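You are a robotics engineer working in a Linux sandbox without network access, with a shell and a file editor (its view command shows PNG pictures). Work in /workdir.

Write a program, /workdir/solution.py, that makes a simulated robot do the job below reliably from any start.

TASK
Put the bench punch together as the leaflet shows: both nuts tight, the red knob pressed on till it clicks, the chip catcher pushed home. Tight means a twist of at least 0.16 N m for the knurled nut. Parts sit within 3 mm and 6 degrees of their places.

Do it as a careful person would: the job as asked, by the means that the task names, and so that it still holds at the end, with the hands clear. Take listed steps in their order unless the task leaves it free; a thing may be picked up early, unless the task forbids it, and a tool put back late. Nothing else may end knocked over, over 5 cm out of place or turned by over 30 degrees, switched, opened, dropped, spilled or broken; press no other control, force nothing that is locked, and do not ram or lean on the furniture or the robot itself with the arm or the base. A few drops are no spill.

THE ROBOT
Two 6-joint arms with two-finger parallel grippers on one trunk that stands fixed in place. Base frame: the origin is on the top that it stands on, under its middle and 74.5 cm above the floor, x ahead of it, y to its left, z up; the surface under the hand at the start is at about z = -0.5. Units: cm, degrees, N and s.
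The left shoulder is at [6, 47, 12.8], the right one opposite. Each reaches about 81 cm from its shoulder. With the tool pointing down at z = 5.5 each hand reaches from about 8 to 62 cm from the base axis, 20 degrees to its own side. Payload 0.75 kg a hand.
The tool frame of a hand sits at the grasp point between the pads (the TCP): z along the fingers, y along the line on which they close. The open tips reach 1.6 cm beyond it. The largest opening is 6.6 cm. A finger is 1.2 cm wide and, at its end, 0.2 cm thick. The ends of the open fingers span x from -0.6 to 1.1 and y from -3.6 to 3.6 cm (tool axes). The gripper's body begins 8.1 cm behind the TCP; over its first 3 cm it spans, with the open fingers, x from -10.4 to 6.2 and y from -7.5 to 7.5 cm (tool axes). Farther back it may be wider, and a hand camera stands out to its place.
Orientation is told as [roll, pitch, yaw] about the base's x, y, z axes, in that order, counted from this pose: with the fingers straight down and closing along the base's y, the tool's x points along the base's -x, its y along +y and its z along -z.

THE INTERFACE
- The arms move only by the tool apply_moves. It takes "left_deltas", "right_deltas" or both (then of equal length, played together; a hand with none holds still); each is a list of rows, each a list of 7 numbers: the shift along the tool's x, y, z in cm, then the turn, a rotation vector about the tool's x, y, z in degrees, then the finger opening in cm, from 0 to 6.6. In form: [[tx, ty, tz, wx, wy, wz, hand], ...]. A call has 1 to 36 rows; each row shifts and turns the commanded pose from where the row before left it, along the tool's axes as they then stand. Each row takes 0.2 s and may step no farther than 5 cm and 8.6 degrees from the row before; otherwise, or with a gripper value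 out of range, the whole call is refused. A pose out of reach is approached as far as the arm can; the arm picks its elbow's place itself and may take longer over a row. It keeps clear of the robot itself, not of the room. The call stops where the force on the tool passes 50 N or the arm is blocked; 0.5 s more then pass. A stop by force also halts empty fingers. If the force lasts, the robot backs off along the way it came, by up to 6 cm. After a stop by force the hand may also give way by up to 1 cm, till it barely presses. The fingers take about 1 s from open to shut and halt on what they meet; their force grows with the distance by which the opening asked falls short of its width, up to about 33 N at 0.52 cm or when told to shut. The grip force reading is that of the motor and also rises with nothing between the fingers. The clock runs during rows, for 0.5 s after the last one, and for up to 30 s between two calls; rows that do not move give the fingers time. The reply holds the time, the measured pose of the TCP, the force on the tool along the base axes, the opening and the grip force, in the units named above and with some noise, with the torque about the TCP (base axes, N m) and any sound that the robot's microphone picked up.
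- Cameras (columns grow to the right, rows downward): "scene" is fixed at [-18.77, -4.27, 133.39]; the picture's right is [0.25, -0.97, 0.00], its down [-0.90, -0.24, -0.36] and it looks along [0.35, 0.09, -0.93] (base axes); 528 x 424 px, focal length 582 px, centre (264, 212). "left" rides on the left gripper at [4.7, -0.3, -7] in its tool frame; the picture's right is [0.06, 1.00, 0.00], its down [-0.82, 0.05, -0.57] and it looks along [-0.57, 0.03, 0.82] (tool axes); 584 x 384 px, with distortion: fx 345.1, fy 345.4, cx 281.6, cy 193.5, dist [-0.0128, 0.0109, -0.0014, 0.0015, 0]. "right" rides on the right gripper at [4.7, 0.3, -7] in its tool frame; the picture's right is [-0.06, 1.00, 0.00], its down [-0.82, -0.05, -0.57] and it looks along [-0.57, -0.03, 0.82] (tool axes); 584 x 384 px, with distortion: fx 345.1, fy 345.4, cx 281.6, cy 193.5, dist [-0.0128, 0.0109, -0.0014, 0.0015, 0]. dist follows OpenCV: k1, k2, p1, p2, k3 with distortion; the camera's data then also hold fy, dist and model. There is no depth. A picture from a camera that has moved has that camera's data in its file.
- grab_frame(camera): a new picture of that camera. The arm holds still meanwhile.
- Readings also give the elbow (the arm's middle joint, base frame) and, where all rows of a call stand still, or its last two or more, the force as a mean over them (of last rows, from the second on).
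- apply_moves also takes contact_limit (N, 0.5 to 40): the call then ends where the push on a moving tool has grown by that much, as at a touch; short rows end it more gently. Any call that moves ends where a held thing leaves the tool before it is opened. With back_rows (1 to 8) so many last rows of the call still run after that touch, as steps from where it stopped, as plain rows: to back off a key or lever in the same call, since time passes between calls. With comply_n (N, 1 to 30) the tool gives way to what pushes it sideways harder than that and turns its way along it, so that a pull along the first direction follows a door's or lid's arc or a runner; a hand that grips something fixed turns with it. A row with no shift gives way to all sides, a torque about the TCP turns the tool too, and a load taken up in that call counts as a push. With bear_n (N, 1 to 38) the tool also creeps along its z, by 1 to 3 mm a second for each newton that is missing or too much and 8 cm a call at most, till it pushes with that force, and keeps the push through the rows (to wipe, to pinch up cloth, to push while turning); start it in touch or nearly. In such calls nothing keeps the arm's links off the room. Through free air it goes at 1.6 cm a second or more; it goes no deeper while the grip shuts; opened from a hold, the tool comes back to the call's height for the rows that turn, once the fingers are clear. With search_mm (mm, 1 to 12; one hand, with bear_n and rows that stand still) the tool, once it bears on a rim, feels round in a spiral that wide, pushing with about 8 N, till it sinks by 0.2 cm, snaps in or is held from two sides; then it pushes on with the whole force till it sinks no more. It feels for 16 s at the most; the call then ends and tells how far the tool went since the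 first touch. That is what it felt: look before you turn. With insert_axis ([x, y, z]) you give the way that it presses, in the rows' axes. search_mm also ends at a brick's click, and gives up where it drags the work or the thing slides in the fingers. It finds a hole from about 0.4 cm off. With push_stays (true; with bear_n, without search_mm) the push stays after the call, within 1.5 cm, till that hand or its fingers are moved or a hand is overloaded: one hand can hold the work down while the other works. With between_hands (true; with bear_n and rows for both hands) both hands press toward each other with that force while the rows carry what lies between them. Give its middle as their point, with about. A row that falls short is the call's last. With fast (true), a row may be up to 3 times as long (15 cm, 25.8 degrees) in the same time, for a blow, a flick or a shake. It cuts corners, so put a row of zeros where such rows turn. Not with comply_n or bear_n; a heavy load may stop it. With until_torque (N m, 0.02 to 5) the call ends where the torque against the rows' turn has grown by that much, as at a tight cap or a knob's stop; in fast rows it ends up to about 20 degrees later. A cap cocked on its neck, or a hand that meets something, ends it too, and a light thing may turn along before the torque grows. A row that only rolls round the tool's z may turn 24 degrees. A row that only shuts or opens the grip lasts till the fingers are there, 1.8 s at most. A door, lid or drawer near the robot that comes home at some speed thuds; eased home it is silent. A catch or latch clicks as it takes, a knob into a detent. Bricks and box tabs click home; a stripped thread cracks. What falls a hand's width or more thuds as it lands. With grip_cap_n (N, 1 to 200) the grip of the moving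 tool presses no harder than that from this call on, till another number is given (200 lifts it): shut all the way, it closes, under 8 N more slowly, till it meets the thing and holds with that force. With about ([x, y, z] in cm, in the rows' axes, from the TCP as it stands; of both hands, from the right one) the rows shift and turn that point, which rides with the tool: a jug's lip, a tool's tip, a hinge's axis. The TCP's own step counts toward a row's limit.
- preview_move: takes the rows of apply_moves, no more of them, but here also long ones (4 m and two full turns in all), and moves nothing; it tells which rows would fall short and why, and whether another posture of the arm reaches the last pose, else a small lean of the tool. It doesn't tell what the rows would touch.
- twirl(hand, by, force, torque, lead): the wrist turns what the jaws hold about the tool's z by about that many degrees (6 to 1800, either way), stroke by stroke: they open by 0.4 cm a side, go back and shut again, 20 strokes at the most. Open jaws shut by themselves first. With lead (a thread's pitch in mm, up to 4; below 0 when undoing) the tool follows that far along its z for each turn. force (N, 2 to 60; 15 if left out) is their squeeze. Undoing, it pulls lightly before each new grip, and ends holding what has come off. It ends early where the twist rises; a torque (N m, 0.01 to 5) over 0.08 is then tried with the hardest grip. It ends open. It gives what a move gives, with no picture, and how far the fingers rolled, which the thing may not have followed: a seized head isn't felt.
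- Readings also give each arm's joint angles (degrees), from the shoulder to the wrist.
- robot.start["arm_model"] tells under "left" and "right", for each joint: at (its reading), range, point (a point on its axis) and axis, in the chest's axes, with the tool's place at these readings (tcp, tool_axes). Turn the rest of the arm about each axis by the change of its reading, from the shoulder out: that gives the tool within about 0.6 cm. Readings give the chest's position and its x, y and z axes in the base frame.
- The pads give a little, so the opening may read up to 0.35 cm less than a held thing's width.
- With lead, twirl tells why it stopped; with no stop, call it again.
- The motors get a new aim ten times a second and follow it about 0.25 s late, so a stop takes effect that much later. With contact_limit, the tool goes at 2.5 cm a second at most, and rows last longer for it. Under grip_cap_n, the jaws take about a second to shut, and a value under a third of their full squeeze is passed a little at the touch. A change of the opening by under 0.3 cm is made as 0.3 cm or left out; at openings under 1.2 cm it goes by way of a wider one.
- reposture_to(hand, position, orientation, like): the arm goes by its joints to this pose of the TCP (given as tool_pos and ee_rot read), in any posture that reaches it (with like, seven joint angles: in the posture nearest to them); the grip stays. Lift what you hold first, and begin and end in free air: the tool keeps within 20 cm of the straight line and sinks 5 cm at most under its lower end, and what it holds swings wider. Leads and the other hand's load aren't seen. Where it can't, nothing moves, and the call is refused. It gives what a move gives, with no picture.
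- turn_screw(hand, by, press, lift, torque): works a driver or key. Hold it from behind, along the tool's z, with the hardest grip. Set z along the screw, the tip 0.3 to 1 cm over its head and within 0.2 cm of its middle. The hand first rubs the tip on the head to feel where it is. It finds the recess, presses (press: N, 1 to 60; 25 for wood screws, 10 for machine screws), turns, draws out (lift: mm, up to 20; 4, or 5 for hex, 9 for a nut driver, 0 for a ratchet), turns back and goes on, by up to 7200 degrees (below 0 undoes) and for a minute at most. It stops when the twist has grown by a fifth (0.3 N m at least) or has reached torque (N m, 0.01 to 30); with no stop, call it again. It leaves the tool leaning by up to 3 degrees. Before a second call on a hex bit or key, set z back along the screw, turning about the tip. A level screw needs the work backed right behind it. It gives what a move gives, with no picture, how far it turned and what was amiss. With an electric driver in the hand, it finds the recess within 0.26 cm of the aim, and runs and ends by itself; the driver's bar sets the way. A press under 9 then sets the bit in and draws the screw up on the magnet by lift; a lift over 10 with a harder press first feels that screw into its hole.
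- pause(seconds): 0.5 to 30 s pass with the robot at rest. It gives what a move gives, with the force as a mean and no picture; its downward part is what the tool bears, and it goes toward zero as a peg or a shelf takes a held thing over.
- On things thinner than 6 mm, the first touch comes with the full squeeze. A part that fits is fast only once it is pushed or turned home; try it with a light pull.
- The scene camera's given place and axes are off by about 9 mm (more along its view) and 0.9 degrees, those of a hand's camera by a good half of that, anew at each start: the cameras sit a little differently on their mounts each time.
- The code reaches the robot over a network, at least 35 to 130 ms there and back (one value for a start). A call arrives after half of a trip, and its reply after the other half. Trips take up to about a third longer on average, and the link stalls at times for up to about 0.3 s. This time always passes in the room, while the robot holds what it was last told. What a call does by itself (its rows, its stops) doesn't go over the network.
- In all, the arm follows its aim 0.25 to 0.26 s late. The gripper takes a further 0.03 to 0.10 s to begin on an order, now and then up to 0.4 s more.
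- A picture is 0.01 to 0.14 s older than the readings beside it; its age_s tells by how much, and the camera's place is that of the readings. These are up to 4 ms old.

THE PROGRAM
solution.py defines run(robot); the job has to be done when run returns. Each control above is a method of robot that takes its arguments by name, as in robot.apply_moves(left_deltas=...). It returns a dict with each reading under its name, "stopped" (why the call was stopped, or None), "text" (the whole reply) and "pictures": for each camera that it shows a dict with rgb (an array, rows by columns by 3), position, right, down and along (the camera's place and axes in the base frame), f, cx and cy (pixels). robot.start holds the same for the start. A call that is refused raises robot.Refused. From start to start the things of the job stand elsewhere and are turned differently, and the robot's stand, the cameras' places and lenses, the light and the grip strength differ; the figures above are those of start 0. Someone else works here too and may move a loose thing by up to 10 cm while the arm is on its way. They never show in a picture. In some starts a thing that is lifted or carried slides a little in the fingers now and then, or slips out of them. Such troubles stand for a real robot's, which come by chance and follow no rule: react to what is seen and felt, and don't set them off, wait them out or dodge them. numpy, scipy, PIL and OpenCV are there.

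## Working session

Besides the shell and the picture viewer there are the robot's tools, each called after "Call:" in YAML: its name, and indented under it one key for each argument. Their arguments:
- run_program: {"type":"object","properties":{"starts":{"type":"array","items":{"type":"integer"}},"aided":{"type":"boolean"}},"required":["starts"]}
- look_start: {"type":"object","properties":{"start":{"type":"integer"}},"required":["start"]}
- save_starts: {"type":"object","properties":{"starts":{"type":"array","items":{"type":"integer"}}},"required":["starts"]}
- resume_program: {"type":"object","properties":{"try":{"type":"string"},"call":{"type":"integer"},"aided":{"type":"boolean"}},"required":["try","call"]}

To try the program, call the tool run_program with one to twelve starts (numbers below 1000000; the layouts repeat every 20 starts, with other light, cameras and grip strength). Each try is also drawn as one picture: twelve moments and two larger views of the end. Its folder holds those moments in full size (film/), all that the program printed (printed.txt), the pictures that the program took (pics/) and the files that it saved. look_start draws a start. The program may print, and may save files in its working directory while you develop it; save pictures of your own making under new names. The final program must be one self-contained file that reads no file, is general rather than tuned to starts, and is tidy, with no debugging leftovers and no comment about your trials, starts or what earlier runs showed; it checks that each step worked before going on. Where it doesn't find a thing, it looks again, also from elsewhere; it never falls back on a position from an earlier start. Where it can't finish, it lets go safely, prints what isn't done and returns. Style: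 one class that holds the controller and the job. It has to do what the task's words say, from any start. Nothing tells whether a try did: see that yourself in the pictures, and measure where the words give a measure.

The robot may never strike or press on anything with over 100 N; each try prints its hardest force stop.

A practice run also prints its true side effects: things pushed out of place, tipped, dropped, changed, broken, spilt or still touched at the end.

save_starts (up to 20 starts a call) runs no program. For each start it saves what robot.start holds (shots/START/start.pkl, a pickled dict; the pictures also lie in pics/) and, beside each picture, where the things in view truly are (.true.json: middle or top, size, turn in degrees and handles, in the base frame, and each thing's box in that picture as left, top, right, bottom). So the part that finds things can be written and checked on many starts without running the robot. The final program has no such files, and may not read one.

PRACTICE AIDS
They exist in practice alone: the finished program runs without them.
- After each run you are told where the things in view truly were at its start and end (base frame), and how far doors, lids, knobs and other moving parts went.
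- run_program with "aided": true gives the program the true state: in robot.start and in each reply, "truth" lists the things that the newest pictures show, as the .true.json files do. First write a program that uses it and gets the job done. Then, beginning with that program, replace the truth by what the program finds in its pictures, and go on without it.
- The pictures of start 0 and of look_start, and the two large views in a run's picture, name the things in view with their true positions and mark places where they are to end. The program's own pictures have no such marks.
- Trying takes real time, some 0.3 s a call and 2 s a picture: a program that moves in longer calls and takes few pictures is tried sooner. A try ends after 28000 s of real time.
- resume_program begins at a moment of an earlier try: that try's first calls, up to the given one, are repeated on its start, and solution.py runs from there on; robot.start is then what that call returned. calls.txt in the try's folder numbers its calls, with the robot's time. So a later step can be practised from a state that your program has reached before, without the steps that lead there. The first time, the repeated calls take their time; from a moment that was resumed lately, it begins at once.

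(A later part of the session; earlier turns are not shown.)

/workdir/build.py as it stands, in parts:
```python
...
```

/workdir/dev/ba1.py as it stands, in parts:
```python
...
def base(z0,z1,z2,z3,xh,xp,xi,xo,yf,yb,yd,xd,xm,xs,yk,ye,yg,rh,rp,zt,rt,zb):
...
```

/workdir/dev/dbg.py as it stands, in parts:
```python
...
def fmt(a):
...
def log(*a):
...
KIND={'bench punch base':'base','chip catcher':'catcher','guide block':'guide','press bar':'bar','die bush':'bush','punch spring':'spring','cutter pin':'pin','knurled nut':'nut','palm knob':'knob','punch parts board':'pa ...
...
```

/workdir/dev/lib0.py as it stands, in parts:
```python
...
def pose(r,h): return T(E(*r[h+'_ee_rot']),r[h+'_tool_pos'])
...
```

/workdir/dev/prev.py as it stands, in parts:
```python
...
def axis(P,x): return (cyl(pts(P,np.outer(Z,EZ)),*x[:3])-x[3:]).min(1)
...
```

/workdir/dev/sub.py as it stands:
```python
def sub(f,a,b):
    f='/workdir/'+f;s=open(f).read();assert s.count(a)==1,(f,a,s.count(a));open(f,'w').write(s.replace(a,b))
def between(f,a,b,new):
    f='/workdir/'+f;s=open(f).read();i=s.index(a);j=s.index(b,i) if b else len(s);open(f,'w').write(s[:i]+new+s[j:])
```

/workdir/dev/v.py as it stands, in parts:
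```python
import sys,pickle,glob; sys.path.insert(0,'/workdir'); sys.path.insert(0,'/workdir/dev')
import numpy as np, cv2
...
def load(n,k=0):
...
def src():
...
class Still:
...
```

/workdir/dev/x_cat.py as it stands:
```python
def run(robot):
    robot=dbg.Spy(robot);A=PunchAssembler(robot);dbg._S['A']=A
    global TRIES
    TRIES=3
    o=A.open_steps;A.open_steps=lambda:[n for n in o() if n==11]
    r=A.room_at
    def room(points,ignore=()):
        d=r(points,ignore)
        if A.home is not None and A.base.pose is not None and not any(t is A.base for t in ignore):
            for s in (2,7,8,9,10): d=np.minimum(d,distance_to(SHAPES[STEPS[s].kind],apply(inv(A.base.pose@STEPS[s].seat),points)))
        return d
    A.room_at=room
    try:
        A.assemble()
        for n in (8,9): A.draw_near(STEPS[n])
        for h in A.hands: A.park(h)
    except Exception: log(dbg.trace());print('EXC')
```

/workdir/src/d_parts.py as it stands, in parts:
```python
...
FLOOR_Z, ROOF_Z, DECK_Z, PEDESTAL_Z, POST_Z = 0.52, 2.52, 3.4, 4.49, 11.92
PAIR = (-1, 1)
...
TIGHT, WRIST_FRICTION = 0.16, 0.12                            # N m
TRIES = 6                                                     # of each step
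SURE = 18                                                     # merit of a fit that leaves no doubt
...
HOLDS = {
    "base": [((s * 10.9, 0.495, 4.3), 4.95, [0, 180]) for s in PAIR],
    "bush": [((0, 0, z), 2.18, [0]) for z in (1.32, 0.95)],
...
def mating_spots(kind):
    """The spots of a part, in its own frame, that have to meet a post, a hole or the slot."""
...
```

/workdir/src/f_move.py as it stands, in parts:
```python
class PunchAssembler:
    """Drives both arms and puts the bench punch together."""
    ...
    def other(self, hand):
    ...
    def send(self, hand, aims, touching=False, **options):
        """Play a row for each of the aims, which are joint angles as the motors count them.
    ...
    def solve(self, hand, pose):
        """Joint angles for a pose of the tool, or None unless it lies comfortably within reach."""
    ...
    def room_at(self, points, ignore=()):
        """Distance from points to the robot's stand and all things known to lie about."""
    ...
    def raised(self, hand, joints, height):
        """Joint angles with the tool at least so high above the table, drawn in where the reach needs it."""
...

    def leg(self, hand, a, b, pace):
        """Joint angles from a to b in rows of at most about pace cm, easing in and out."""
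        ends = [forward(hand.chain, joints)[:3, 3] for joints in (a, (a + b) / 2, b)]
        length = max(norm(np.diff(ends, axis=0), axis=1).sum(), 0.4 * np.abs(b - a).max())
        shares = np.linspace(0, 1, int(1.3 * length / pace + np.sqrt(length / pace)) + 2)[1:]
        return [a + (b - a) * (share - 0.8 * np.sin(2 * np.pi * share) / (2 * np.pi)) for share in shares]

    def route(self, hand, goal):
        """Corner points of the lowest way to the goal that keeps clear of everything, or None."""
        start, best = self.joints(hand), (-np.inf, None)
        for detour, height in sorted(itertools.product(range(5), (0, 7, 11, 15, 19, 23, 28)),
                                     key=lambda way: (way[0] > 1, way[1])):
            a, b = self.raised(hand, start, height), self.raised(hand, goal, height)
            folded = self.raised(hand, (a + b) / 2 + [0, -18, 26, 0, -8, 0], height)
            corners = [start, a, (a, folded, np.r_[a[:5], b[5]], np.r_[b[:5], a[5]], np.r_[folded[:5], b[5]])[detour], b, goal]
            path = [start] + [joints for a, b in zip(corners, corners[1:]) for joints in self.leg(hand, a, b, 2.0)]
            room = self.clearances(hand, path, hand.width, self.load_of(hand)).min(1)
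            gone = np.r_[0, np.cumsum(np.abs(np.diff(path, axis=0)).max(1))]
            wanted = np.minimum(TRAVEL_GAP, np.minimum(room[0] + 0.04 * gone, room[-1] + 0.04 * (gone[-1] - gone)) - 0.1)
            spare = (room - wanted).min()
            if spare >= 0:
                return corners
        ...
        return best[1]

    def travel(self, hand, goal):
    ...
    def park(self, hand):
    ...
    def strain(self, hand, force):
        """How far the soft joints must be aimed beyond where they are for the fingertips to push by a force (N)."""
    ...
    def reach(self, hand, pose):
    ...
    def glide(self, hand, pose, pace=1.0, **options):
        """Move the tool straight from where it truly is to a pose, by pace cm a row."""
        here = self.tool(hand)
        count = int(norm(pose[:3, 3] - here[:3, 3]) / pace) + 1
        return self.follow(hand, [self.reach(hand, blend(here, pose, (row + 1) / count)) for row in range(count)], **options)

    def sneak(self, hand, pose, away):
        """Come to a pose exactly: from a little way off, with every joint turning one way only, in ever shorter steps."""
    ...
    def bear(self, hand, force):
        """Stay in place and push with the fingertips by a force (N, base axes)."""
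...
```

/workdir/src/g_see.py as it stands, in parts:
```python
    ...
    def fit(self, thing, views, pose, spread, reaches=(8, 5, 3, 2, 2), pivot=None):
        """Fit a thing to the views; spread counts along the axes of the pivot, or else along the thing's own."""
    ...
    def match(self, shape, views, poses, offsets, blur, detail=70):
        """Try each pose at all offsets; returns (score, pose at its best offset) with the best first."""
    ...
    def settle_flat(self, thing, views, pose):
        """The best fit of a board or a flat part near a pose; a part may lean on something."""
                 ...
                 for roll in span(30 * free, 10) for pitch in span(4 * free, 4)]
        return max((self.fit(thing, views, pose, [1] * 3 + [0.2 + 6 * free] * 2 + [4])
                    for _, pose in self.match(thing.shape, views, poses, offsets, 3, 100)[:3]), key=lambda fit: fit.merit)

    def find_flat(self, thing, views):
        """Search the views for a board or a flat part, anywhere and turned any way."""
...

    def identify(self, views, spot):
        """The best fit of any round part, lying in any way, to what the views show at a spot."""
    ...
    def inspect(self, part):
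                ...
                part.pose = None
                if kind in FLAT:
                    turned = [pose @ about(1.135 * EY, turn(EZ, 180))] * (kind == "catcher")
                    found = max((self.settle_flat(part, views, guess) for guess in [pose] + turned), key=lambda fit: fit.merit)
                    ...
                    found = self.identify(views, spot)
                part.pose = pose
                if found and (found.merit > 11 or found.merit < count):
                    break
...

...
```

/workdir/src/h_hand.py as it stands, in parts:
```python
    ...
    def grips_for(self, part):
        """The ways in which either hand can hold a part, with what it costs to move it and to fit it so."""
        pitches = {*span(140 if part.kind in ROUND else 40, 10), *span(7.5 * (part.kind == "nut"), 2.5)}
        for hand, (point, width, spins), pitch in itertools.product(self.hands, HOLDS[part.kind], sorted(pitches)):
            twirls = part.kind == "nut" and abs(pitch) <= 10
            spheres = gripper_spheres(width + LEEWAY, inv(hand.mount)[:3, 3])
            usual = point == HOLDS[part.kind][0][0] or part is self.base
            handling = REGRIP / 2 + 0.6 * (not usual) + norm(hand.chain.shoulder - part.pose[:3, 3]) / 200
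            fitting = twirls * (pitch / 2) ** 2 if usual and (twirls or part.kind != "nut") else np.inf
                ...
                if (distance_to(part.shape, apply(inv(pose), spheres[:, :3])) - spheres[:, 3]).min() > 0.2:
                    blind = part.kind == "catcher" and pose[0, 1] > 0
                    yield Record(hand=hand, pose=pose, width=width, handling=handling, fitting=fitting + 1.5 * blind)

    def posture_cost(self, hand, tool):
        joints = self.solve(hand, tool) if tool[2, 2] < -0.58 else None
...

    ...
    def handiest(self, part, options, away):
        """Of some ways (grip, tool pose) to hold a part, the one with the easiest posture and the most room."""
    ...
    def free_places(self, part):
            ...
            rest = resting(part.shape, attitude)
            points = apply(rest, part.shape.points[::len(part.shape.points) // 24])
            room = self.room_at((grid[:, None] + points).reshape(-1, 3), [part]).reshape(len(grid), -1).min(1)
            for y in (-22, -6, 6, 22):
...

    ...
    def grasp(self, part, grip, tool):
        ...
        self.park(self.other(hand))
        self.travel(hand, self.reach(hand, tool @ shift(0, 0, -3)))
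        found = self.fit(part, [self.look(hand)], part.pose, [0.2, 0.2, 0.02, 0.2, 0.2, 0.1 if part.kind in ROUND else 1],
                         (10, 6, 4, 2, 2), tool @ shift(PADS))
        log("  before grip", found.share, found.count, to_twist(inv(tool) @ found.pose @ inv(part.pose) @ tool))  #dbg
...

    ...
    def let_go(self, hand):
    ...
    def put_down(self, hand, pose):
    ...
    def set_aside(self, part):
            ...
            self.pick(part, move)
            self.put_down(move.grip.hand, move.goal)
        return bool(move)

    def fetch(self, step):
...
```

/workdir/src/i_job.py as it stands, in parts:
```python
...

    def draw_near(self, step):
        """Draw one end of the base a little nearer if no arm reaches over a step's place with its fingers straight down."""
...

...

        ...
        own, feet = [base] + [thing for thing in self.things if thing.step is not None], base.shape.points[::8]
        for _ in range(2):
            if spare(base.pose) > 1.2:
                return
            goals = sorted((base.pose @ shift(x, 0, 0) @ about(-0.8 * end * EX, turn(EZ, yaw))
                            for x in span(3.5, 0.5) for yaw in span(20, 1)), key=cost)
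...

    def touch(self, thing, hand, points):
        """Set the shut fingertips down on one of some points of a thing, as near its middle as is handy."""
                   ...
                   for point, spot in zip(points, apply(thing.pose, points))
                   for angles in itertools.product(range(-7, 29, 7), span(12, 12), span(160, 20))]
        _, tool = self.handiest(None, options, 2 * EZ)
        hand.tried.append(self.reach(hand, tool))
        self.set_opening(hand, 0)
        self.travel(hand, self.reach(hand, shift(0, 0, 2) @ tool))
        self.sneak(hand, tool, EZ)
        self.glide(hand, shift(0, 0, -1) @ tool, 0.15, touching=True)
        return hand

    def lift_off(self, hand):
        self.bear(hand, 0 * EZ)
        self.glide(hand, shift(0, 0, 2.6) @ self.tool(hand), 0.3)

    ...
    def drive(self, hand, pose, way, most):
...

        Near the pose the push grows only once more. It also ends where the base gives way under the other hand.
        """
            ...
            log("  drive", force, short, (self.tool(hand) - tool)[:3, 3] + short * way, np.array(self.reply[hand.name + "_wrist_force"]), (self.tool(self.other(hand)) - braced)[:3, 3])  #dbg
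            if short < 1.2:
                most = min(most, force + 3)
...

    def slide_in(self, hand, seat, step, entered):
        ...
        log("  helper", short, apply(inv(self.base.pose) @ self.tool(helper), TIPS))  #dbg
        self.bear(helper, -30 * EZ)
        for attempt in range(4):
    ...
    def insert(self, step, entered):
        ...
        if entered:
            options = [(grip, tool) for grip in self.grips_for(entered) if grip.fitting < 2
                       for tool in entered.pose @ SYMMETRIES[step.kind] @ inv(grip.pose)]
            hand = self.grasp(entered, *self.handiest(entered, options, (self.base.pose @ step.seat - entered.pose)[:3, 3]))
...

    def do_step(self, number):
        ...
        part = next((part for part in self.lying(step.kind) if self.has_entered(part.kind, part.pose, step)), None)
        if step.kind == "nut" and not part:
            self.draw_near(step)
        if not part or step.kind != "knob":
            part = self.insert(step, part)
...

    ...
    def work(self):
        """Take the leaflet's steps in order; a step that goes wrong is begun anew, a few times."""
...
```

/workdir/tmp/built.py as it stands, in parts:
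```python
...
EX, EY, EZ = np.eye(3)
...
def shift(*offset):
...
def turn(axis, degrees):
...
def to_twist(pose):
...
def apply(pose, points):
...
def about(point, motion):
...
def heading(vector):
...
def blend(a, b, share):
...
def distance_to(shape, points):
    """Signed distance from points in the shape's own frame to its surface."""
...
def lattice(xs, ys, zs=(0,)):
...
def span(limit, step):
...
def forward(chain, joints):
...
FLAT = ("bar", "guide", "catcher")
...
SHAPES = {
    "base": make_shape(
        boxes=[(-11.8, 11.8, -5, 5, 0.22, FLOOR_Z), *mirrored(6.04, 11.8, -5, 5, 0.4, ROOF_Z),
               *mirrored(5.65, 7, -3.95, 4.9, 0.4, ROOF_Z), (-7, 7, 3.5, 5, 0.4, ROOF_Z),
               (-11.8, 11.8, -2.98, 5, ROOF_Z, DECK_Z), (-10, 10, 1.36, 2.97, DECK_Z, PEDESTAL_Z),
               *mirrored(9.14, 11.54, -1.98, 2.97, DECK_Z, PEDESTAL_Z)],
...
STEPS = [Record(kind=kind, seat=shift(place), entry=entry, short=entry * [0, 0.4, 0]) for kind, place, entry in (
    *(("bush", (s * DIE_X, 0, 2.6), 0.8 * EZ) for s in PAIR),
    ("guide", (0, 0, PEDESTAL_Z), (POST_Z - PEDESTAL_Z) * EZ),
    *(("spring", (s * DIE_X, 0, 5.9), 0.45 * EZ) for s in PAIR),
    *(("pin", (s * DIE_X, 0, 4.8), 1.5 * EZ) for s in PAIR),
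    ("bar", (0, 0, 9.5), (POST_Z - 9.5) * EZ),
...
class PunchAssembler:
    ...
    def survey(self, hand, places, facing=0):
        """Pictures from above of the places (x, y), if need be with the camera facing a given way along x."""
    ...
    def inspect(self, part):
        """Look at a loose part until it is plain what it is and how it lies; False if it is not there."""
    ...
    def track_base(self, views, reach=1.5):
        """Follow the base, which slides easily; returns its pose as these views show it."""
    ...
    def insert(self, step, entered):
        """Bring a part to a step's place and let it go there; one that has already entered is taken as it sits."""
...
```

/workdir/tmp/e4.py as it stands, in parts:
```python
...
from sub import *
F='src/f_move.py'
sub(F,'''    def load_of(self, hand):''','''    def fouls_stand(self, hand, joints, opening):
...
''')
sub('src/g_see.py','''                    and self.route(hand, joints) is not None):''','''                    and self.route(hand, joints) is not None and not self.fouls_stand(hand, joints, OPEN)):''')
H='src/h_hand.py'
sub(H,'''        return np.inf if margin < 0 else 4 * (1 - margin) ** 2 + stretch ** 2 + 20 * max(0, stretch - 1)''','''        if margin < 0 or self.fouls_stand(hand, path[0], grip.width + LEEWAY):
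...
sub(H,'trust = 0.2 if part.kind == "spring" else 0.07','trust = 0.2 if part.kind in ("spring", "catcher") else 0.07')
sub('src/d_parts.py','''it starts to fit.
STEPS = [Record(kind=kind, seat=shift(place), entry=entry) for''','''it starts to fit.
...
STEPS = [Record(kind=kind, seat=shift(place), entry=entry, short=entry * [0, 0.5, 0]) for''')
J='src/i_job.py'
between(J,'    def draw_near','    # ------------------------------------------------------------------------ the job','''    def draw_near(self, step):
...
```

```bash
cd /workdir && cat > tmp/e.py <<'E'
import sys;sys.path.insert(0,'/workdir/dev')
from sub import *
f='src/g_see.py'
between(f,'        return max((self.fit(thing, views, pose, [1] * 3 + [0.2 + 6','    def find_flat','''        guesses = [pose] + [guess for _, guess in self.match(thing.shape, views, poses, offsets, 3, 100)[:3]]
        spread = [1] * 3 + [0.2 + 6 * free] * 2 + [4]
        best = max((self.fit(thing, views, guess, spread) for guess in guesses), key=lambda fit: fit.merit)
        if thing.kind == "catcher":
            guesses = [best.pose @ shift(nudge) @ about(1.135 * EY, turn(EZ, yaw))
                       for yaw in (0, 180) for nudge in (0 * EZ, *0.2 * np.eye(3), *-0.2 * np.eye(3))]
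            best = max((self.fit(thing, views, guess, spread, (4, 3, 2, 2)) for guess in guesses), key=lambda fit: fit.merit)
        return best

''')
between(f,'                if kind in FLAT:\n                    turned','                part.pose = pose\n','''                found = self.settle_flat(part, views, pose) if kind in FLAT else self.identify(views, spot)
''')
sub('src/h_hand.py','''            points = apply(rest, part.shape.points[::len(part.shape.points) // 24])
''','''            points = apply(rest, part.shape.points)
            points = points[np.unique(np.round(points[:, :2] / 1.2), axis=0, return_index=True)[1]]
''')
f='src/f_move.py'
between(f,'        for detour, height in sorted(','            path = [start] +','''        for back, detour, height in sorted(itertools.product((0, 7), range(5), (0, 7, 11, 15, 19, 23, 28)),
                                           key=lambda way: (way[1] > 1, way[0], way[2])):
            first, last = self.drawn_back(hand, start, back), self.drawn_back(hand, goal, back)
            a, b = self.raised(hand, first, height), self.raised(hand, last, height)
            folded = self.raised(hand, (a + b) / 2 + [0, -18, 26, 0, -8, 0], height)
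            midway = (a, folded, np.r_[a[:5], b[5]], np.r_[b[:5], a[5]], np.r_[folded[:5], b[5]])[detour]
            corners = [start, first, a, midway, b, last, goal]
''')
sub(f,'''    def leg(self''','''    def drawn_back(self, hand, joints, distance):
        """Joint angles with the tool drawn back along its fingers, where the reach allows it."""
        behind = self.solve(hand, forward(hand.chain, joints) @ shift(0, 0, -distance))
        return behind if behind is not None and np.abs(behind - joints).max() < 45 else joints

    def leg(self''')
E
python3 tmp/e.py; cd dev; python3 t_insp.py catcher '02[567]_*'; cat > t.py <<'E'
from v import *
import dbg,json
G=src();globals().update(G)
for k in range(20):
    A=PunchAssembler(Still(pickle.load(open(f'/workdir/shots/{k}/start.pkl','rb'))))
    T=json.load(open(f'/workdir/shots/{k}/pics/000_scene.true.json'))['things']
    b=[t for t in T if 'base' in t['name']][0];P=shift(b['centre'][:2],A.table)@turn(EZ,b['yaw'])
    sp=[[hand.chain.upper + hand.chain.fore- norm(apply(P @ STEPS[n].seat, (5 + hand.chain.hand) * EZ) - hand.chain.shoulder) for hand in A.hands] for n in (8,9)]
    gaps=[]
    for t in T:
        if 'board' in t['name']:
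            s=SHAPES[dbg.KIND[t['name']]];Q=apply(inv(P)@shift(t['centre'][:2],A.table)@turn(EZ,t['yaw']),s.points)
            f=Q[(abs(Q[:,0])<5.4)&(Q[:,1]<0)];gaps+=[distance_to(A.base.shape,Q).min(),f[:,1].max() if len(f) else -99]
    print(k,b['centre'][:2],b['yaw'],dbg.fmt(np.array(sp)),dbg.fmt(np.array(gaps)))
E
python3 t.py
```

```text
44 mean [ 0.116 -0.014 -0.01   0.059  0.967 60.593] sd [ 0.272  0.292  0.096  0.396  0.823 15.392]
0 [31.2, 5.2] 178.0 [1.17 -6.06 11.17 1.53] [12.16 -99.00 11.65 -16.92]
1 [26.3, 1.4] -33.0 [13.23 1.00 -2.27 4.29] [5.51 -14.66 6.09 -99.00]
2 [28.4, 2.4] -77.0 [14.68 -5.94 -3.33 8.93] [3.45 -99.00 3.33 -99.00]
3 [30.8, -0.8] -15.0 [8.02 4.83 -4.57 0.60] [11.39 -18.34 5.49 -99.00]
4 [26.2, -4.3] 159.0 [-5.79 6.67 6.87 8.04] [2.32 -9.60 11.11 -99.00]
5 [23.1, -2.7] -176.0 [0.22 3.41 5.00 11.11] [10.45 -99.00 6.27 -12.92]
6 [33.1, -3.2] -32.0 [7.21 3.47 -9.22 3.55] [7.12 -17.19 2.98 -99.00]
7 [29.4, 2.9] -177.0 [1.21 -4.01 8.95 4.79] [11.12 -99.00 9.77 -15.00]
8 [22.8, -3.9] 36.0 [-1.15 16.44 4.51 1.12] [3.46 -99.00 3.86 -16.28]
9 [33.1, -1.0] -180.0 [-4.19 -2.72 5.00 6.71] [11.25 -99.00 9.02 -14.38]
10 [31.6, -4.4] -15.0 [4.68 7.72 -7.80 2.68] [6.82 -14.16 8.19 -99.00]
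11 [25.1, 3.7] -178.0 [3.99 -2.39 10.73 4.77] [17.92 -99.00 1.77 -7.22]
12 [28.9, -7.0] -137.0 [0.29 0.36 -6.16 17.79] [4.50 -99.00 2.45 -99.00]
13 [27.7, -5.5] 92.0 [-9.54 16.24 8.18 0.35] [4.92 -99.00 4.28 -99.00]
14 [29.5, -5.0] 8.0 [1.15 12.36 -4.12 1.31] [10.13 -16.17 8.23 -99.00]
15 [28.5, 3.1] 178.0 [1.18 -3.00 10.10 4.05] [8.57 -13.75 12.21 -99.00]
16 [26.9, -5.8] 15.0 [-0.19 14.66 -2.34 2.55] [7.90 -99.00 7.22 -14.55]
17 [26.0, -9.0] -8.0 [0.78 14.20 -7.99 8.21] [3.53 -8.75 17.75 -99.00]
18 [28.0, -8.3] -20.0 [2.81 11.23 -9.79 8.26] [4.82 -11.74 11.77 -99.00]
19 [31.7, 3.6] 154.0 [-2.72 -1.41 12.74 -1.10] [4.68 -99.00 9.00 -17.23]
```

```bash
cd /workdir && cat > tmp/e.py <<'E'
import sys;sys.path.insert(0,'/workdir/dev')
from sub import *
sub('src/d_parts.py','"base": [((s * 10.9, 0.495, 4.3), 4.95, [0, 180]) for s in PAIR],','"base": [((0, 2.165, 4.15), 1.61, [0, 180])],')
f='src/h_hand.py'
sub(f,' or part is self.base\n','\n')
between(f,'                    blind = part.kind','    def posture_cost','''                    crowding = (part.kind == "catcher") * ((0.5 - pose[2, 1]) ** 2 * 25 + 1.5 * (pose[0, 1] > 0))
                    yield Record(hand=hand, pose=pose, width=width, handling=handling, fitting=fitting + crowding)

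''')
sub(f,'''with what it costs to move it and to fit it so."""''','''with what it costs to move it and to fit it so.

        A nut is best held along its axis. The catcher is best held leaning back, which leaves room for the other hand,
        and with the camera facing the slot.
        """''')
sub(f,'''            self.put_down(move.grip.hand, move.goal)
        return bool(move)''','''            self.put_down(move.grip.hand, move.goal)
            self.inspect(part)
        return bool(move)''')
f='src/i_job.py'
between(f,'    def draw_near','    def touch(self','''    def draw_near(self):
        """Shift and turn the base a little, by its fence, if no arm reaches over a post with its fingers straight down."""
        def spare(pose):
            wrists = apply(pose, mating_spots("bar") + (POST_Z + 3.8 + self.hands[0].chain.hand) * EZ)
            return np.max([hand.chain.upper + hand.chain.fore - norm(wrists - hand.chain.shoulder, axis=1)
                           for hand in self.hands], axis=0).min()

        def cost(pose):
            moved = inv(self.home) @ pose
            return (norm(moved[:2, 3]) / 4) ** 3 + abs(heading(moved[:, 0]) / 26) ** 3 + max(0, 3.2 - spare(pose)) ** 2 / 8

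        base, feet = self.base, self.base.shape.points[::6]
        for _ in range(3):
            if spare(base.pose) > 1.8:
                return
            goals = sorted((base.pose @ shift(x, y, 0) @ turn(EZ, yaw)
                            for x, y, yaw in lattice(span(3, 0.5), span(3, 0.5), span(20, 2))), key=cost)
            goal = min(goals[:150], key=lambda pose: cost(pose) - min(self.room_at(apply(pose, feet), [base]).min(), 0.7))
            grips = [(grip, base.pose @ inv(grip.pose)) for grip in self.grips_for(base)]
            hand = self.grasp(base, *self.handiest(base, grips, (goal - base.pose)[:3, 3]))
            log("draw", spare(goal), to_twist(inv(self.home) @ goal), hand.name)  #dbg
            for share in (0.25, 0.35, 0.55, 1, 1):
                self.glide(hand, blend(self.tool(hand), goal @ inv(hand.grip), share), 0.1, touching=True)
            self.bear(hand, 0 * EZ)
            self.let_go(hand)
            self.track_base(self.survey(hand, [base.pose[:2, 3]]), 4)
            log("drawn", spare(base.pose), to_twist(inv(self.home) @ base.pose))  #dbg

''')
sub(f,'''        _, tool = self.handiest(None, options, 2 * EZ)
''','''        _, tool = self.handiest(None, options, 0.5 * EZ)
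''')
sub(f,'''        self.travel(hand, self.reach(hand, shift(0, 0, 2) @ tool))
        self.sneak(hand, tool, EZ)
''','''        self.travel(hand, self.reach(hand, tool @ shift(0, 0, -3)))
        self.sneak(hand, tool, -tool[:3, 2])
''')
sub(f,'self.glide(hand, shift(0, 0, 2.6) @ self.tool(hand), 0.3)','self.glide(hand, shift(0, 0, 0.6) @ self.tool(hand) @ shift(0, 0, -3), 0.3)')
sub(f,'range(-7, 29, 7), span(12, 12), span(160, 20)','range(0, 36, 7), span(24, 12), span(150, 30)')
between(f,'        Near the pose the push grows','            if short < 1.2','''        The other hand bears on the base and pushes against it. Near the pose the push grows only once more, and it
        ends where the base gives way.
        """
        tool, helper = pose @ inv(hand.grip), self.other(hand)
        force, given, braced, short = 0, 0, self.tool(helper), (tool - self.tool(hand))[:3, 3] @ way
        while short > 0.3 and force <= most and given < 0.5:
            self.trim(helper, -HOLD_DOWN * EZ - np.clip(4 + force + 15 * given, 0, 20) * way)
            self.glide(hand, shift(-max(short - 0.9, 0) * way) @ tool, 0.2, touching=True, force=force * way)
            before, short, given = short, (tool - self.tool(hand))[:3, 3] @ way, (self.tool(helper) - braced)[:3, 3] @ way
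            log("  drive", force, short, (self.tool(hand) - tool)[:3, 3] + short * way, np.array(self.reply[hand.name + "_wrist_force"]), given, np.array(self.reply[helper.name + "_wrist_force"]))  #dbg
''')
sub(f,'self.bear(helper, -30 * EZ)','self.bear(helper, -0.7 * HOLD_DOWN * EZ)')
sub(f,'''for grip in self.grips_for(entered) if grip.fitting < 2
                       for tool''','''for grip in self.grips_for(entered)
                       for tool''')
sub(f,'''        if step.kind == "nut" and not part:
            self.draw_near(step)
''','''        if step.kind in ("bush", "guide") and not part:
            self.draw_near()
''')
sub('src/d_parts.py','TRIES = 6 ','HOLD_DOWN = 30                                                # N on the base while the catcher goes in\nTRIES = 6 ')
open('/workdir/src/f_move.py','a').write('''
    def trim(self, hand, force):
        """Correct the push of a hand that bears on something by what its force reading lacks."""
        aim = hand.aim + self.strain(hand, np.clip(force + self.reply[hand.name + "_wrist_force"], -12, 12))
        self.send(hand, [(hand.aim + aim) / 2, aim, aim], touching=True)
''')
sub('dev/x_cat.py','if A.home is not None and','if on and')
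sub('dev/x_cat.py','    r=A.room_at\n','    r=A.room_at;on=[];w=A.work\n    def work(): A.draw_near();on.append(1);w()\n    A.work=work\n')
sub('dev/x_cat.py','''        for n in (8,9): A.draw_near(STEPS[n])
        for h in A.hands: A.park(h)
''','')
E
python3 tmp/e.py; cd dev; python3 t_help.py $(seq 0 19) | cut -d' ' -f1,5-7,11-
```

```text
0 left lean 30 0 [-0.00 27.57] 0.7s
1 right lean 30 0 [-0.00 24.94] 0.7s
2 right lean 19 0 [-0.00 24.94] 1.0s
3 right lean 30 0 [0.00 24.94] 0.6s
4 left lean 30 0 [0.00 24.05] 0.9s
5 left lean 30 0 [-0.00 27.57] 0.7s
6 right lean 30 0 [-0.00 24.94] 0.6s
7 left lean 30 0 [-0.00 27.57] 0.7s
8 right lean 30 0 [0.00 24.05] 0.9s
9 left lean 30 0 [0.00 27.57] 0.7s
10 right lean 30 0 [-0.00 24.94] 0.7s
11 left lean 30 0 [0.00 27.57] 0.7s
12 left lean 30 0 [-0.00 24.94] 0.6s
13 right lean 9 0 [7.00 27.57] 2.4s
14 right lean 30 0 [0.00 27.57] 0.9s
15 left lean 30 0 [0.00 27.57] 0.8s
16 right lean 30 0 [-0.00 24.05] 0.9s
17 right lean 30 0 [-0.00 27.57] 0.7s
18 right lean 30 0 [0.00 24.94] 0.6s
19 left lean 30 0 [0.00 24.05] 0.8s
```

```bash
cd /workdir && cat > tmp/e.py <<'E'
import sys;sys.path.insert(0,'/workdir/dev')
from sub import *
sub('src/i_job.py','''            for share in (0.25, 0.35, 0.55, 1, 1):
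                self.glide(hand, blend(self.tool(hand), goal @ inv(hand.grip), share), 0.1, touching=True)
''','''            for _ in range(2):
                rest = (goal - self.tool(hand) @ hand.grip)[:3, 3] * [1, 1, 0]
                self.glide(hand, goal @ inv(hand.grip), 0.12, touching=True, force=2 * rest / max(norm(rest), 1))
''')
sub('src/f_move.py','''        count = int(norm(pose[:3, 3] - here[:3, 3]) / pace) + 1
''','''        count = int(norm(to_twist(inv(here) @ pose) * np.repeat([1, 0.1], 3)) / pace) + 1
''')
E
python3 tmp/e.py; python3 build.py dev x_cat
```

```text
1870 lines
```

Call:
run_program:
  starts: [0,2,13,19,29,23]
  aided: true

```text
start 0: the program ran to its end; ended at 310 s after 150 calls; force stops 0; side effects: none; picture: runs/028_start0/film.png
truly, at the start (base frame, cm): bench punch base middle [31.2, 5.2, 5.4], turned 178.0 degrees; chip catcher middle [26.9, 46.1, 1.2], turned -37.0 degrees; guide block middle [45.5, 35.6, 2.2], turned -88.0 degrees; press bar middle [37.9, 35.2, 2.3], turned -88.0 degrees; die bush middle [22.0, -19.5, 1.1], turned -13.0 degrees; punch spring middle [41.4, -25.4, 1.5], turned -176.0 degrees; cutter pin middle [24.7, -24.1, 2.6], turned -132.0 degrees; die bush middle [35.0, -19.0, 1.2], turned 79.0 degrees; punch spring middle [43.8, -9.1, 0.7], turned 133.0 degrees; cutter pin middle [40.6, -20.7, 2.6], turned 80.0 degrees; knurled nut middle [22.7, -9.1, 0.2], turned -113.0 degrees; knurled nut middle [32.1, -11.3, 0.6], turned 56.0 degrees; palm knob middle [26.6, 29.7, 1.6], turned 29.0 degrees; punch parts board middle [35.2, -20.6, 1.3], turned -92.0 degrees; punch bar board middle [35.7, 35.1, 0.4], turned -88.0 degrees; punch leaflet middle [62.3, 17.1, 12.7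], turned -92.0 degrees
truly, at the end (base frame, cm): bench punch base middle [30.8, 5.6, 5.4], turned -174.0 degrees; chip catcher middle [30.5, 7.8, 1.1], turned -174.0 degrees; guide block middle [45.5, 35.6, 2.2], turned -88.0 degrees; press bar middle [37.9, 35.2, 2.3], turned -88.0 degrees; die bush middle [22.0, -19.5, 1.1], turned -13.0 degrees; punch spring middle [41.4, -25.4, 1.5], turned -176.0 degrees; cutter pin middle [24.7, -24.1, 2.6], turned -132.0 degrees; die bush middle [35.0, -19.0, 1.2], turned 79.0 degrees; punch spring middle [43.8, -9.1, 0.7], turned 133.0 degrees; cutter pin middle [40.6, -20.7, 2.6], turned 80.0 degrees; knurled nut middle [22.7, -9.1, 0.2], turned -113.0 degrees; knurled nut middle [32.1, -11.3, 0.6], turned 56.0 degrees; palm knob middle [26.6, 29.7, 1.6], turned 29.0 degrees; punch bar board middle [35.7, 35.1, 0.4], turned -88.0 degrees; punch parts board middle [35.2, -20.6, 1.3], turned -92.0 degrees
The bench punch is together.

start 2: the program ran to its end; ended at 361 s after 179 calls; force stops 2, the hardest at 50 N; side effects: none; picture: runs/028_start2/film.png
truly, at the start (base frame, cm): bench punch base middle [28.4, 2.4, 5.8], turned -77.0 degrees; chip catcher middle [25.2, 33.8, 1.5], turned 97.0 degrees; guide block middle [43.2, 41.3, 2.3], turned -89.0 degrees; press bar middle [32.6, 34.7, 2.3], turned -83.0 degrees; die bush middle [41.1, -15.3, 1.5], turned 71.0 degrees; punch spring middle [21.2, -14.4, 1.8], turned -4.0 degrees; cutter pin middle [20.6, -17.6, 3.0], turned 96.0 degrees; die bush middle [36.7, -10.5, 0.7], turned 65.0 degrees; punch spring middle [24.5, -25.6, 1.8], turned -54.0 degrees; cutter pin middle [38.0, -22.8, 3.0], turned 158.0 degrees; knurled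 nut middle [26.9, -12.9, 1.1], turned 77.0 degrees; knurled nut middle [17.8, -28.9, 0.9], turned -32.0 degrees; palm knob middle [25.8, 24.4, 2.0], turned 176.0 degrees; punch bar board middle [34.1, 31.5, 0.7], turned -83.0 degrees; punch parts board middle [32.5, -22.5, 1.6], turned -94.0 degrees; punch leaflet middle [60.3, 1.2, 13.1], turned -91.0 degrees
truly, at the end (base frame, cm): bench punch base middle [29.3, 2.4, 5.8], turned -79.0 degrees; chip catcher middle [27.0, 1.9, 1.4], turned -80.0 degrees; guide block middle [43.2, 41.3, 2.3], turned -89.0 degrees; press bar middle [32.6, 34.7, 2.3], turned -83.0 degrees; die bush middle [41.1, -15.3, 1.5], turned 71.0 degrees; punch spring middle [21.2, -14.4, 1.8], turned -4.0 degrees; cutter pin middle [20.6, -17.6, 3.0], turned 96.0 degrees; die bush middle [36.7, -10.5, 0.7], turned 65.0 degrees; punch spring middle [24.5, -25.6, 1.8], turned -54.0 degrees; cutter pin middle [38.0, -22.8, 3.0], turned 158.0 degrees; knurled nut middle [26.9, -12.9, 1.1], turned 77.0 degrees; knurled nut middle [17.8, -28.9, 0.9], turned -32.0 degrees; palm knob middle [25.8, 24.4, 2.0], turned 176.0 degrees; punch bar board middle [34.1, 31.5, 0.7], turned -83.0 degrees; punch parts board middle [32.5, -22.5, 1.6], turned -94.0 degrees
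The bench punch is together.

start 13: the program ran to its end; ended at 354 s after 164 calls; force stops 0; side effects: none; picture: runs/028_start13/film.png
truly, at the start (base frame, cm): bench punch base middle [27.7, -5.5, 5.8], turned 92.0 degrees; chip catcher middle [19.3, 28.9, 1.5], turned 172.0 degrees; guide block middle [37.9, 35.2, 2.1], turned -94.0 degrees; press bar middle [30.9, 24.4, 2.6], turned -81.0 degrees; die bush middle [43.7, -22.2, 1.4], turned -175.0 degrees; punch spring middle [43.4, -30.6, 1.8], turned -48.0 degrees; cutter pin middle [29.8, -33.5, 2.9], turned 151.0 degrees; die bush middle [28.2, -38.5, 1.4], turned -81.0 degrees; punch spring middle [23.3, -29.1, 1.8], turned -6.0 degrees; cutter pin middle [37.2, -22.9, 2.9], turned -47.0 degrees; knurled nut middle [28.8, -29.2, 1.3], turned -34.0 degrees; knurled nut middle [41.8, -37.4, 1.3], turned -73.0 degrees; palm knob middle [22.1, 19.0, 1.9], turned -159.0 degrees; punch parts board middle [36.5, -30.2, 1.6], turned -83.0 degrees; punch bar board middle [28.7, 24.1, 0.7], turned -81.0 degrees; punch leaflet middle [59.7, -4.2, 13.0], turned -84.0 degrees
truly, at the end (base frame, cm): bench punch base middle [27.2, -5.5, 5.8], turned 90.0 degrees; chip catcher middle [29.5, -5.5, 1.4], turned 90.0 degrees; guide block middle [37.9, 35.2, 2.1], turned -94.0 degrees; press bar middle [30.9, 24.4, 2.6], turned -81.0 degrees; die bush middle [43.7, -22.2, 1.4], turned -175.0 degrees; punch spring middle [43.4, -30.6, 1.8], turned -48.0 degrees; cutter pin middle [29.8, -33.5, 2.9], turned 151.0 degrees; die bush middle [28.2, -38.5, 1.4], turned -81.0 degrees; punch spring middle [23.3, -29.1, 1.8], turned -6.0 degrees; cutter pin middle [37.2, -22.9, 2.9],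 turned -47.0 degrees; knurled nut middle [28.8, -29.2, 1.3], turned -34.0 degrees; knurled nut middle [41.8, -37.4, 1.3], turned -73.0 degrees; palm knob middle [22.1, 19.0, 1.9], turned -159.0 degrees; punch parts board middle [36.5, -30.2, 1.6], turned -83.0 degrees; punch bar board middle [28.7, 24.1, 0.7], turned -81.0 degrees
The bench punch is together.

start 19: the program ran to its end; ended at 582 s after 288 calls; force stops 0; side effects: none; picture: runs/028_start19/film.png
truly, at the start (base frame, cm): bench punch base middle [31.7, 3.6, 5.3], turned 154.0 degrees; chip catcher middle [28.0, 41.5, 1.0], turned 113.0 degrees; guide block middle [47.9, 41.0, 1.8], turned 72.0 degrees; press bar middle [38.4, 33.5, 2.2], turned -95.0 degrees; die bush middle [27.3, -22.3, 1.0], turned 151.0 degrees; punch spring middle [32.1, -11.7, 1.3], turned -54.0 degrees; cutter pin middle [38.6, -27.1, 2.5], turned -104.0 degrees; die bush middle [32.3, -23.2, 1.0], turned 172.0 degrees; punch spring middle [42.0, -11.4, 1.3], turned -129.0 degrees; cutter pin middle [41.9, -17.7, 2.5], turned 92.0 degrees; knurled nut middle [23.3, -9.7, 0.8], turned 41.0 degrees; knurled nut middle [19.8, -20.0, 0.8], turned -65.0 degrees; punch parts board middle [32.5, -18.5, 1.1], turned -96.0 degrees; punch bar board middle [36.2, 33.7, 0.2], turned -95.0 degrees; punch leaflet middle [60.6, 0.7, 12.6], turned -93.0 degrees
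truly, at the end (base frame, cm): bench punch base middle [33.0, -0.2, 5.3], turned 166.0 degrees; chip catcher middle [33.6, 2.1, 0.9], turned 167.0 degrees; guide block middle [47.9, 41.0, 1.8], turned 72.0 degrees; press bar middle [38.4, 33.5, 2.2], turned -95.0 degrees; die bush middle [27.3, -22.3, 1.0], turned 151.0 degrees; punch spring middle [32.1, -11.7, 1.3], turned -54.0 degrees; cutter pin middle [38.6, -27.1, 2.5], turned -104.0 degrees; die bush middle [32.3, -23.2, 1.0], turned 172.0 degrees; punch spring middle [42.0, -11.4, 1.3], turned -129.0 degrees; cutter pin middle [41.9, -17.7, 2.5], turned 92.0 degrees; knurled nut middle [23.3, -9.7, 0.8], turned 41.0 degrees; knurled nut middle [19.8, -20.0, 0.8], turned -65.0 degrees; punch bar board middle [36.2, 33.7, 0.2], turned -95.0 degrees; punch parts board middle [32.5, -18.5, 1.1], turned -96.0 degrees
The bench punch is together.

start 29: the program ran to its end; ended at 366 s after 180 calls; force stops 0; side effects: none; picture: runs/028_start29/film.png
truly, at the start (base frame, cm): bench punch base middle [33.1, -1.0, 5.0], turned -180.0 degrees; chip catcher middle [23.9, 27.3, 0.8], turned 91.0 degrees; guide block middle [42.0, 26.5, 1.8], turned -88.0 degrees; press bar middle [34.4, 26.2, 1.9], turned -88.0 degrees; die bush middle [25.0, -34.7, 0.7], turned -153.0 degrees; punch spring middle [30.4, -16.0, -0.1], turned -179.0 degrees; cutter pin middle [29.5, -22.8, 2.2], turned -9.0 degrees; die bush middle [35.0, -19.3, 0.7], turned 87.0 degrees; punch spring middle [38.0, -26.2, 1.1], turned 137.0 degrees; cutter pin middle [39.9, -10.7, 1.4], turned 49.0 degrees; knurled nut middle [19.9, -21.8, 0.1], turned -25.0 degrees; knurled nut middle [21.5, -28.0, 0.6],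 turned 82.0 degrees; palm knob middle [21.4, 13.9, 1.2], turned -8.0 degrees; punch parts board middle [34.5, -26.3, 0.9], turned -88.0 degrees; punch bar board middle [32.2, 26.1, 0.0], turned -88.0 degrees; punch leaflet middle [59.2, -2.6, 12.3], turned -86.0 degrees
truly, at the end (base frame, cm): bench punch base middle [31.9, -2.7, 5.0], turned 170.0 degrees; chip catcher middle [32.3, -0.5, 0.6], turned 170.0 degrees; guide block middle [42.0, 26.5, 1.8], turned -88.0 degrees; press bar middle [34.4, 26.2, 1.9], turned -88.0 degrees; punch spring middle [30.4, -16.0, -0.1], turned -179.0 degrees; cutter pin middle [29.5, -22.8, 2.2], turned -9.0 degrees; die bush middle [35.0, -19.3, 0.7], turned 87.0 degrees; cutter pin middle [39.9, -10.7, 1.4], turned 49.0 degrees; knurled nut middle [19.9, -21.8, 0.1], turned -25.0 degrees; palm knob middle [21.4, 13.9, 1.2], turned -8.0 degrees; punch parts board middle [34.5, -26.3, 0.9], turned -88.0 degrees; punch bar board middle [32.2, 26.1, 0.0], turned -88.0 degrees
The bench punch is together.

start 23: the program ran to its end; ended at 397 s after 202 calls; force stops 0; side effects: none; picture: runs/028_start23/film.png
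truly, at the start (base frame, cm): bench punch base middle [30.8, -0.8, 5.1], turned -15.0 degrees; chip catcher middle [26.0, 31.4, 0.8], turned 39.0 degrees; guide block middle [48.6, 29.2, 0.7], turned -124.0 degrees; press bar middle [36.1, 24.5, 2.0], turned -92.0 degrees; die bush middle [24.0, -35.7, 0.8], turned 128.0 degrees; punch spring middle [37.5, -20.4, 1.1], turned -145.0 degrees; die bush middle [32.7, -23.1, 0.8], turned -25.0 degrees; punch spring middle [36.3, -29.0, 1.1], turned 148.0 degrees; cutter pin middle [23.5, -20.7, 2.3], turned 88.0 degrees; knurled nut middle [20.0, -26.2, 0.6], turned 142.0 degrees; knurled nut middle [18.0, -34.8, 0.3], turned 52.0 degrees; palm knob middle [22.6, 14.3, 1.3], turned -18.0 degrees; punch parts board middle [32.3, -28.4, 0.9], turned -91.0 degrees; punch bar board middle [33.9, 24.6, 0.0], turned -92.0 degrees; punch leaflet middle [57.9, -4.5, 12.4], turned -91.0 degrees
truly, at the end (base frame, cm): bench punch base middle [29.4, -3.2, 5.1], turned -17.0 degrees; chip catcher middle [28.8, -5.4, 0.7], turned -17.0 degrees; guide block middle [48.6, 29.2, 0.7], turned -124.0 degrees; press bar middle [36.1, 24.5, 2.0], turned -92.0 degrees; die bush middle [24.0, -35.7, 0.8], turned 128.0 degrees; punch spring middle [37.5, -20.4, 1.1], turned -145.0 degrees; cutter pin middle [41.4, -34.4, 2.3], turned 114.0 degrees; die bush middle [32.7, -23.1, 0.8], turned -25.0 degrees; punch spring middle [36.3, -29.0, 1.1], turned 148.0 degrees; cutter pin middle [23.5, -20.7, 2.3], turned 88.0 degrees; knurled nut middle [20.0, -26.2, 0.6], turned 142.0 degrees; knurled nut middle [18.0, -34.8, 0.3], turned 52.0 degrees; palm knob middle [22.6, 14.3, 1.3], turned -18.0 degrees; punch parts board middle [32.3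, -28.4, 0.9], turned -91.0 degrees; punch bar board middle [33.9, 24.6, 0.0], turned -92.0 degrees
The bench punch is together.
```

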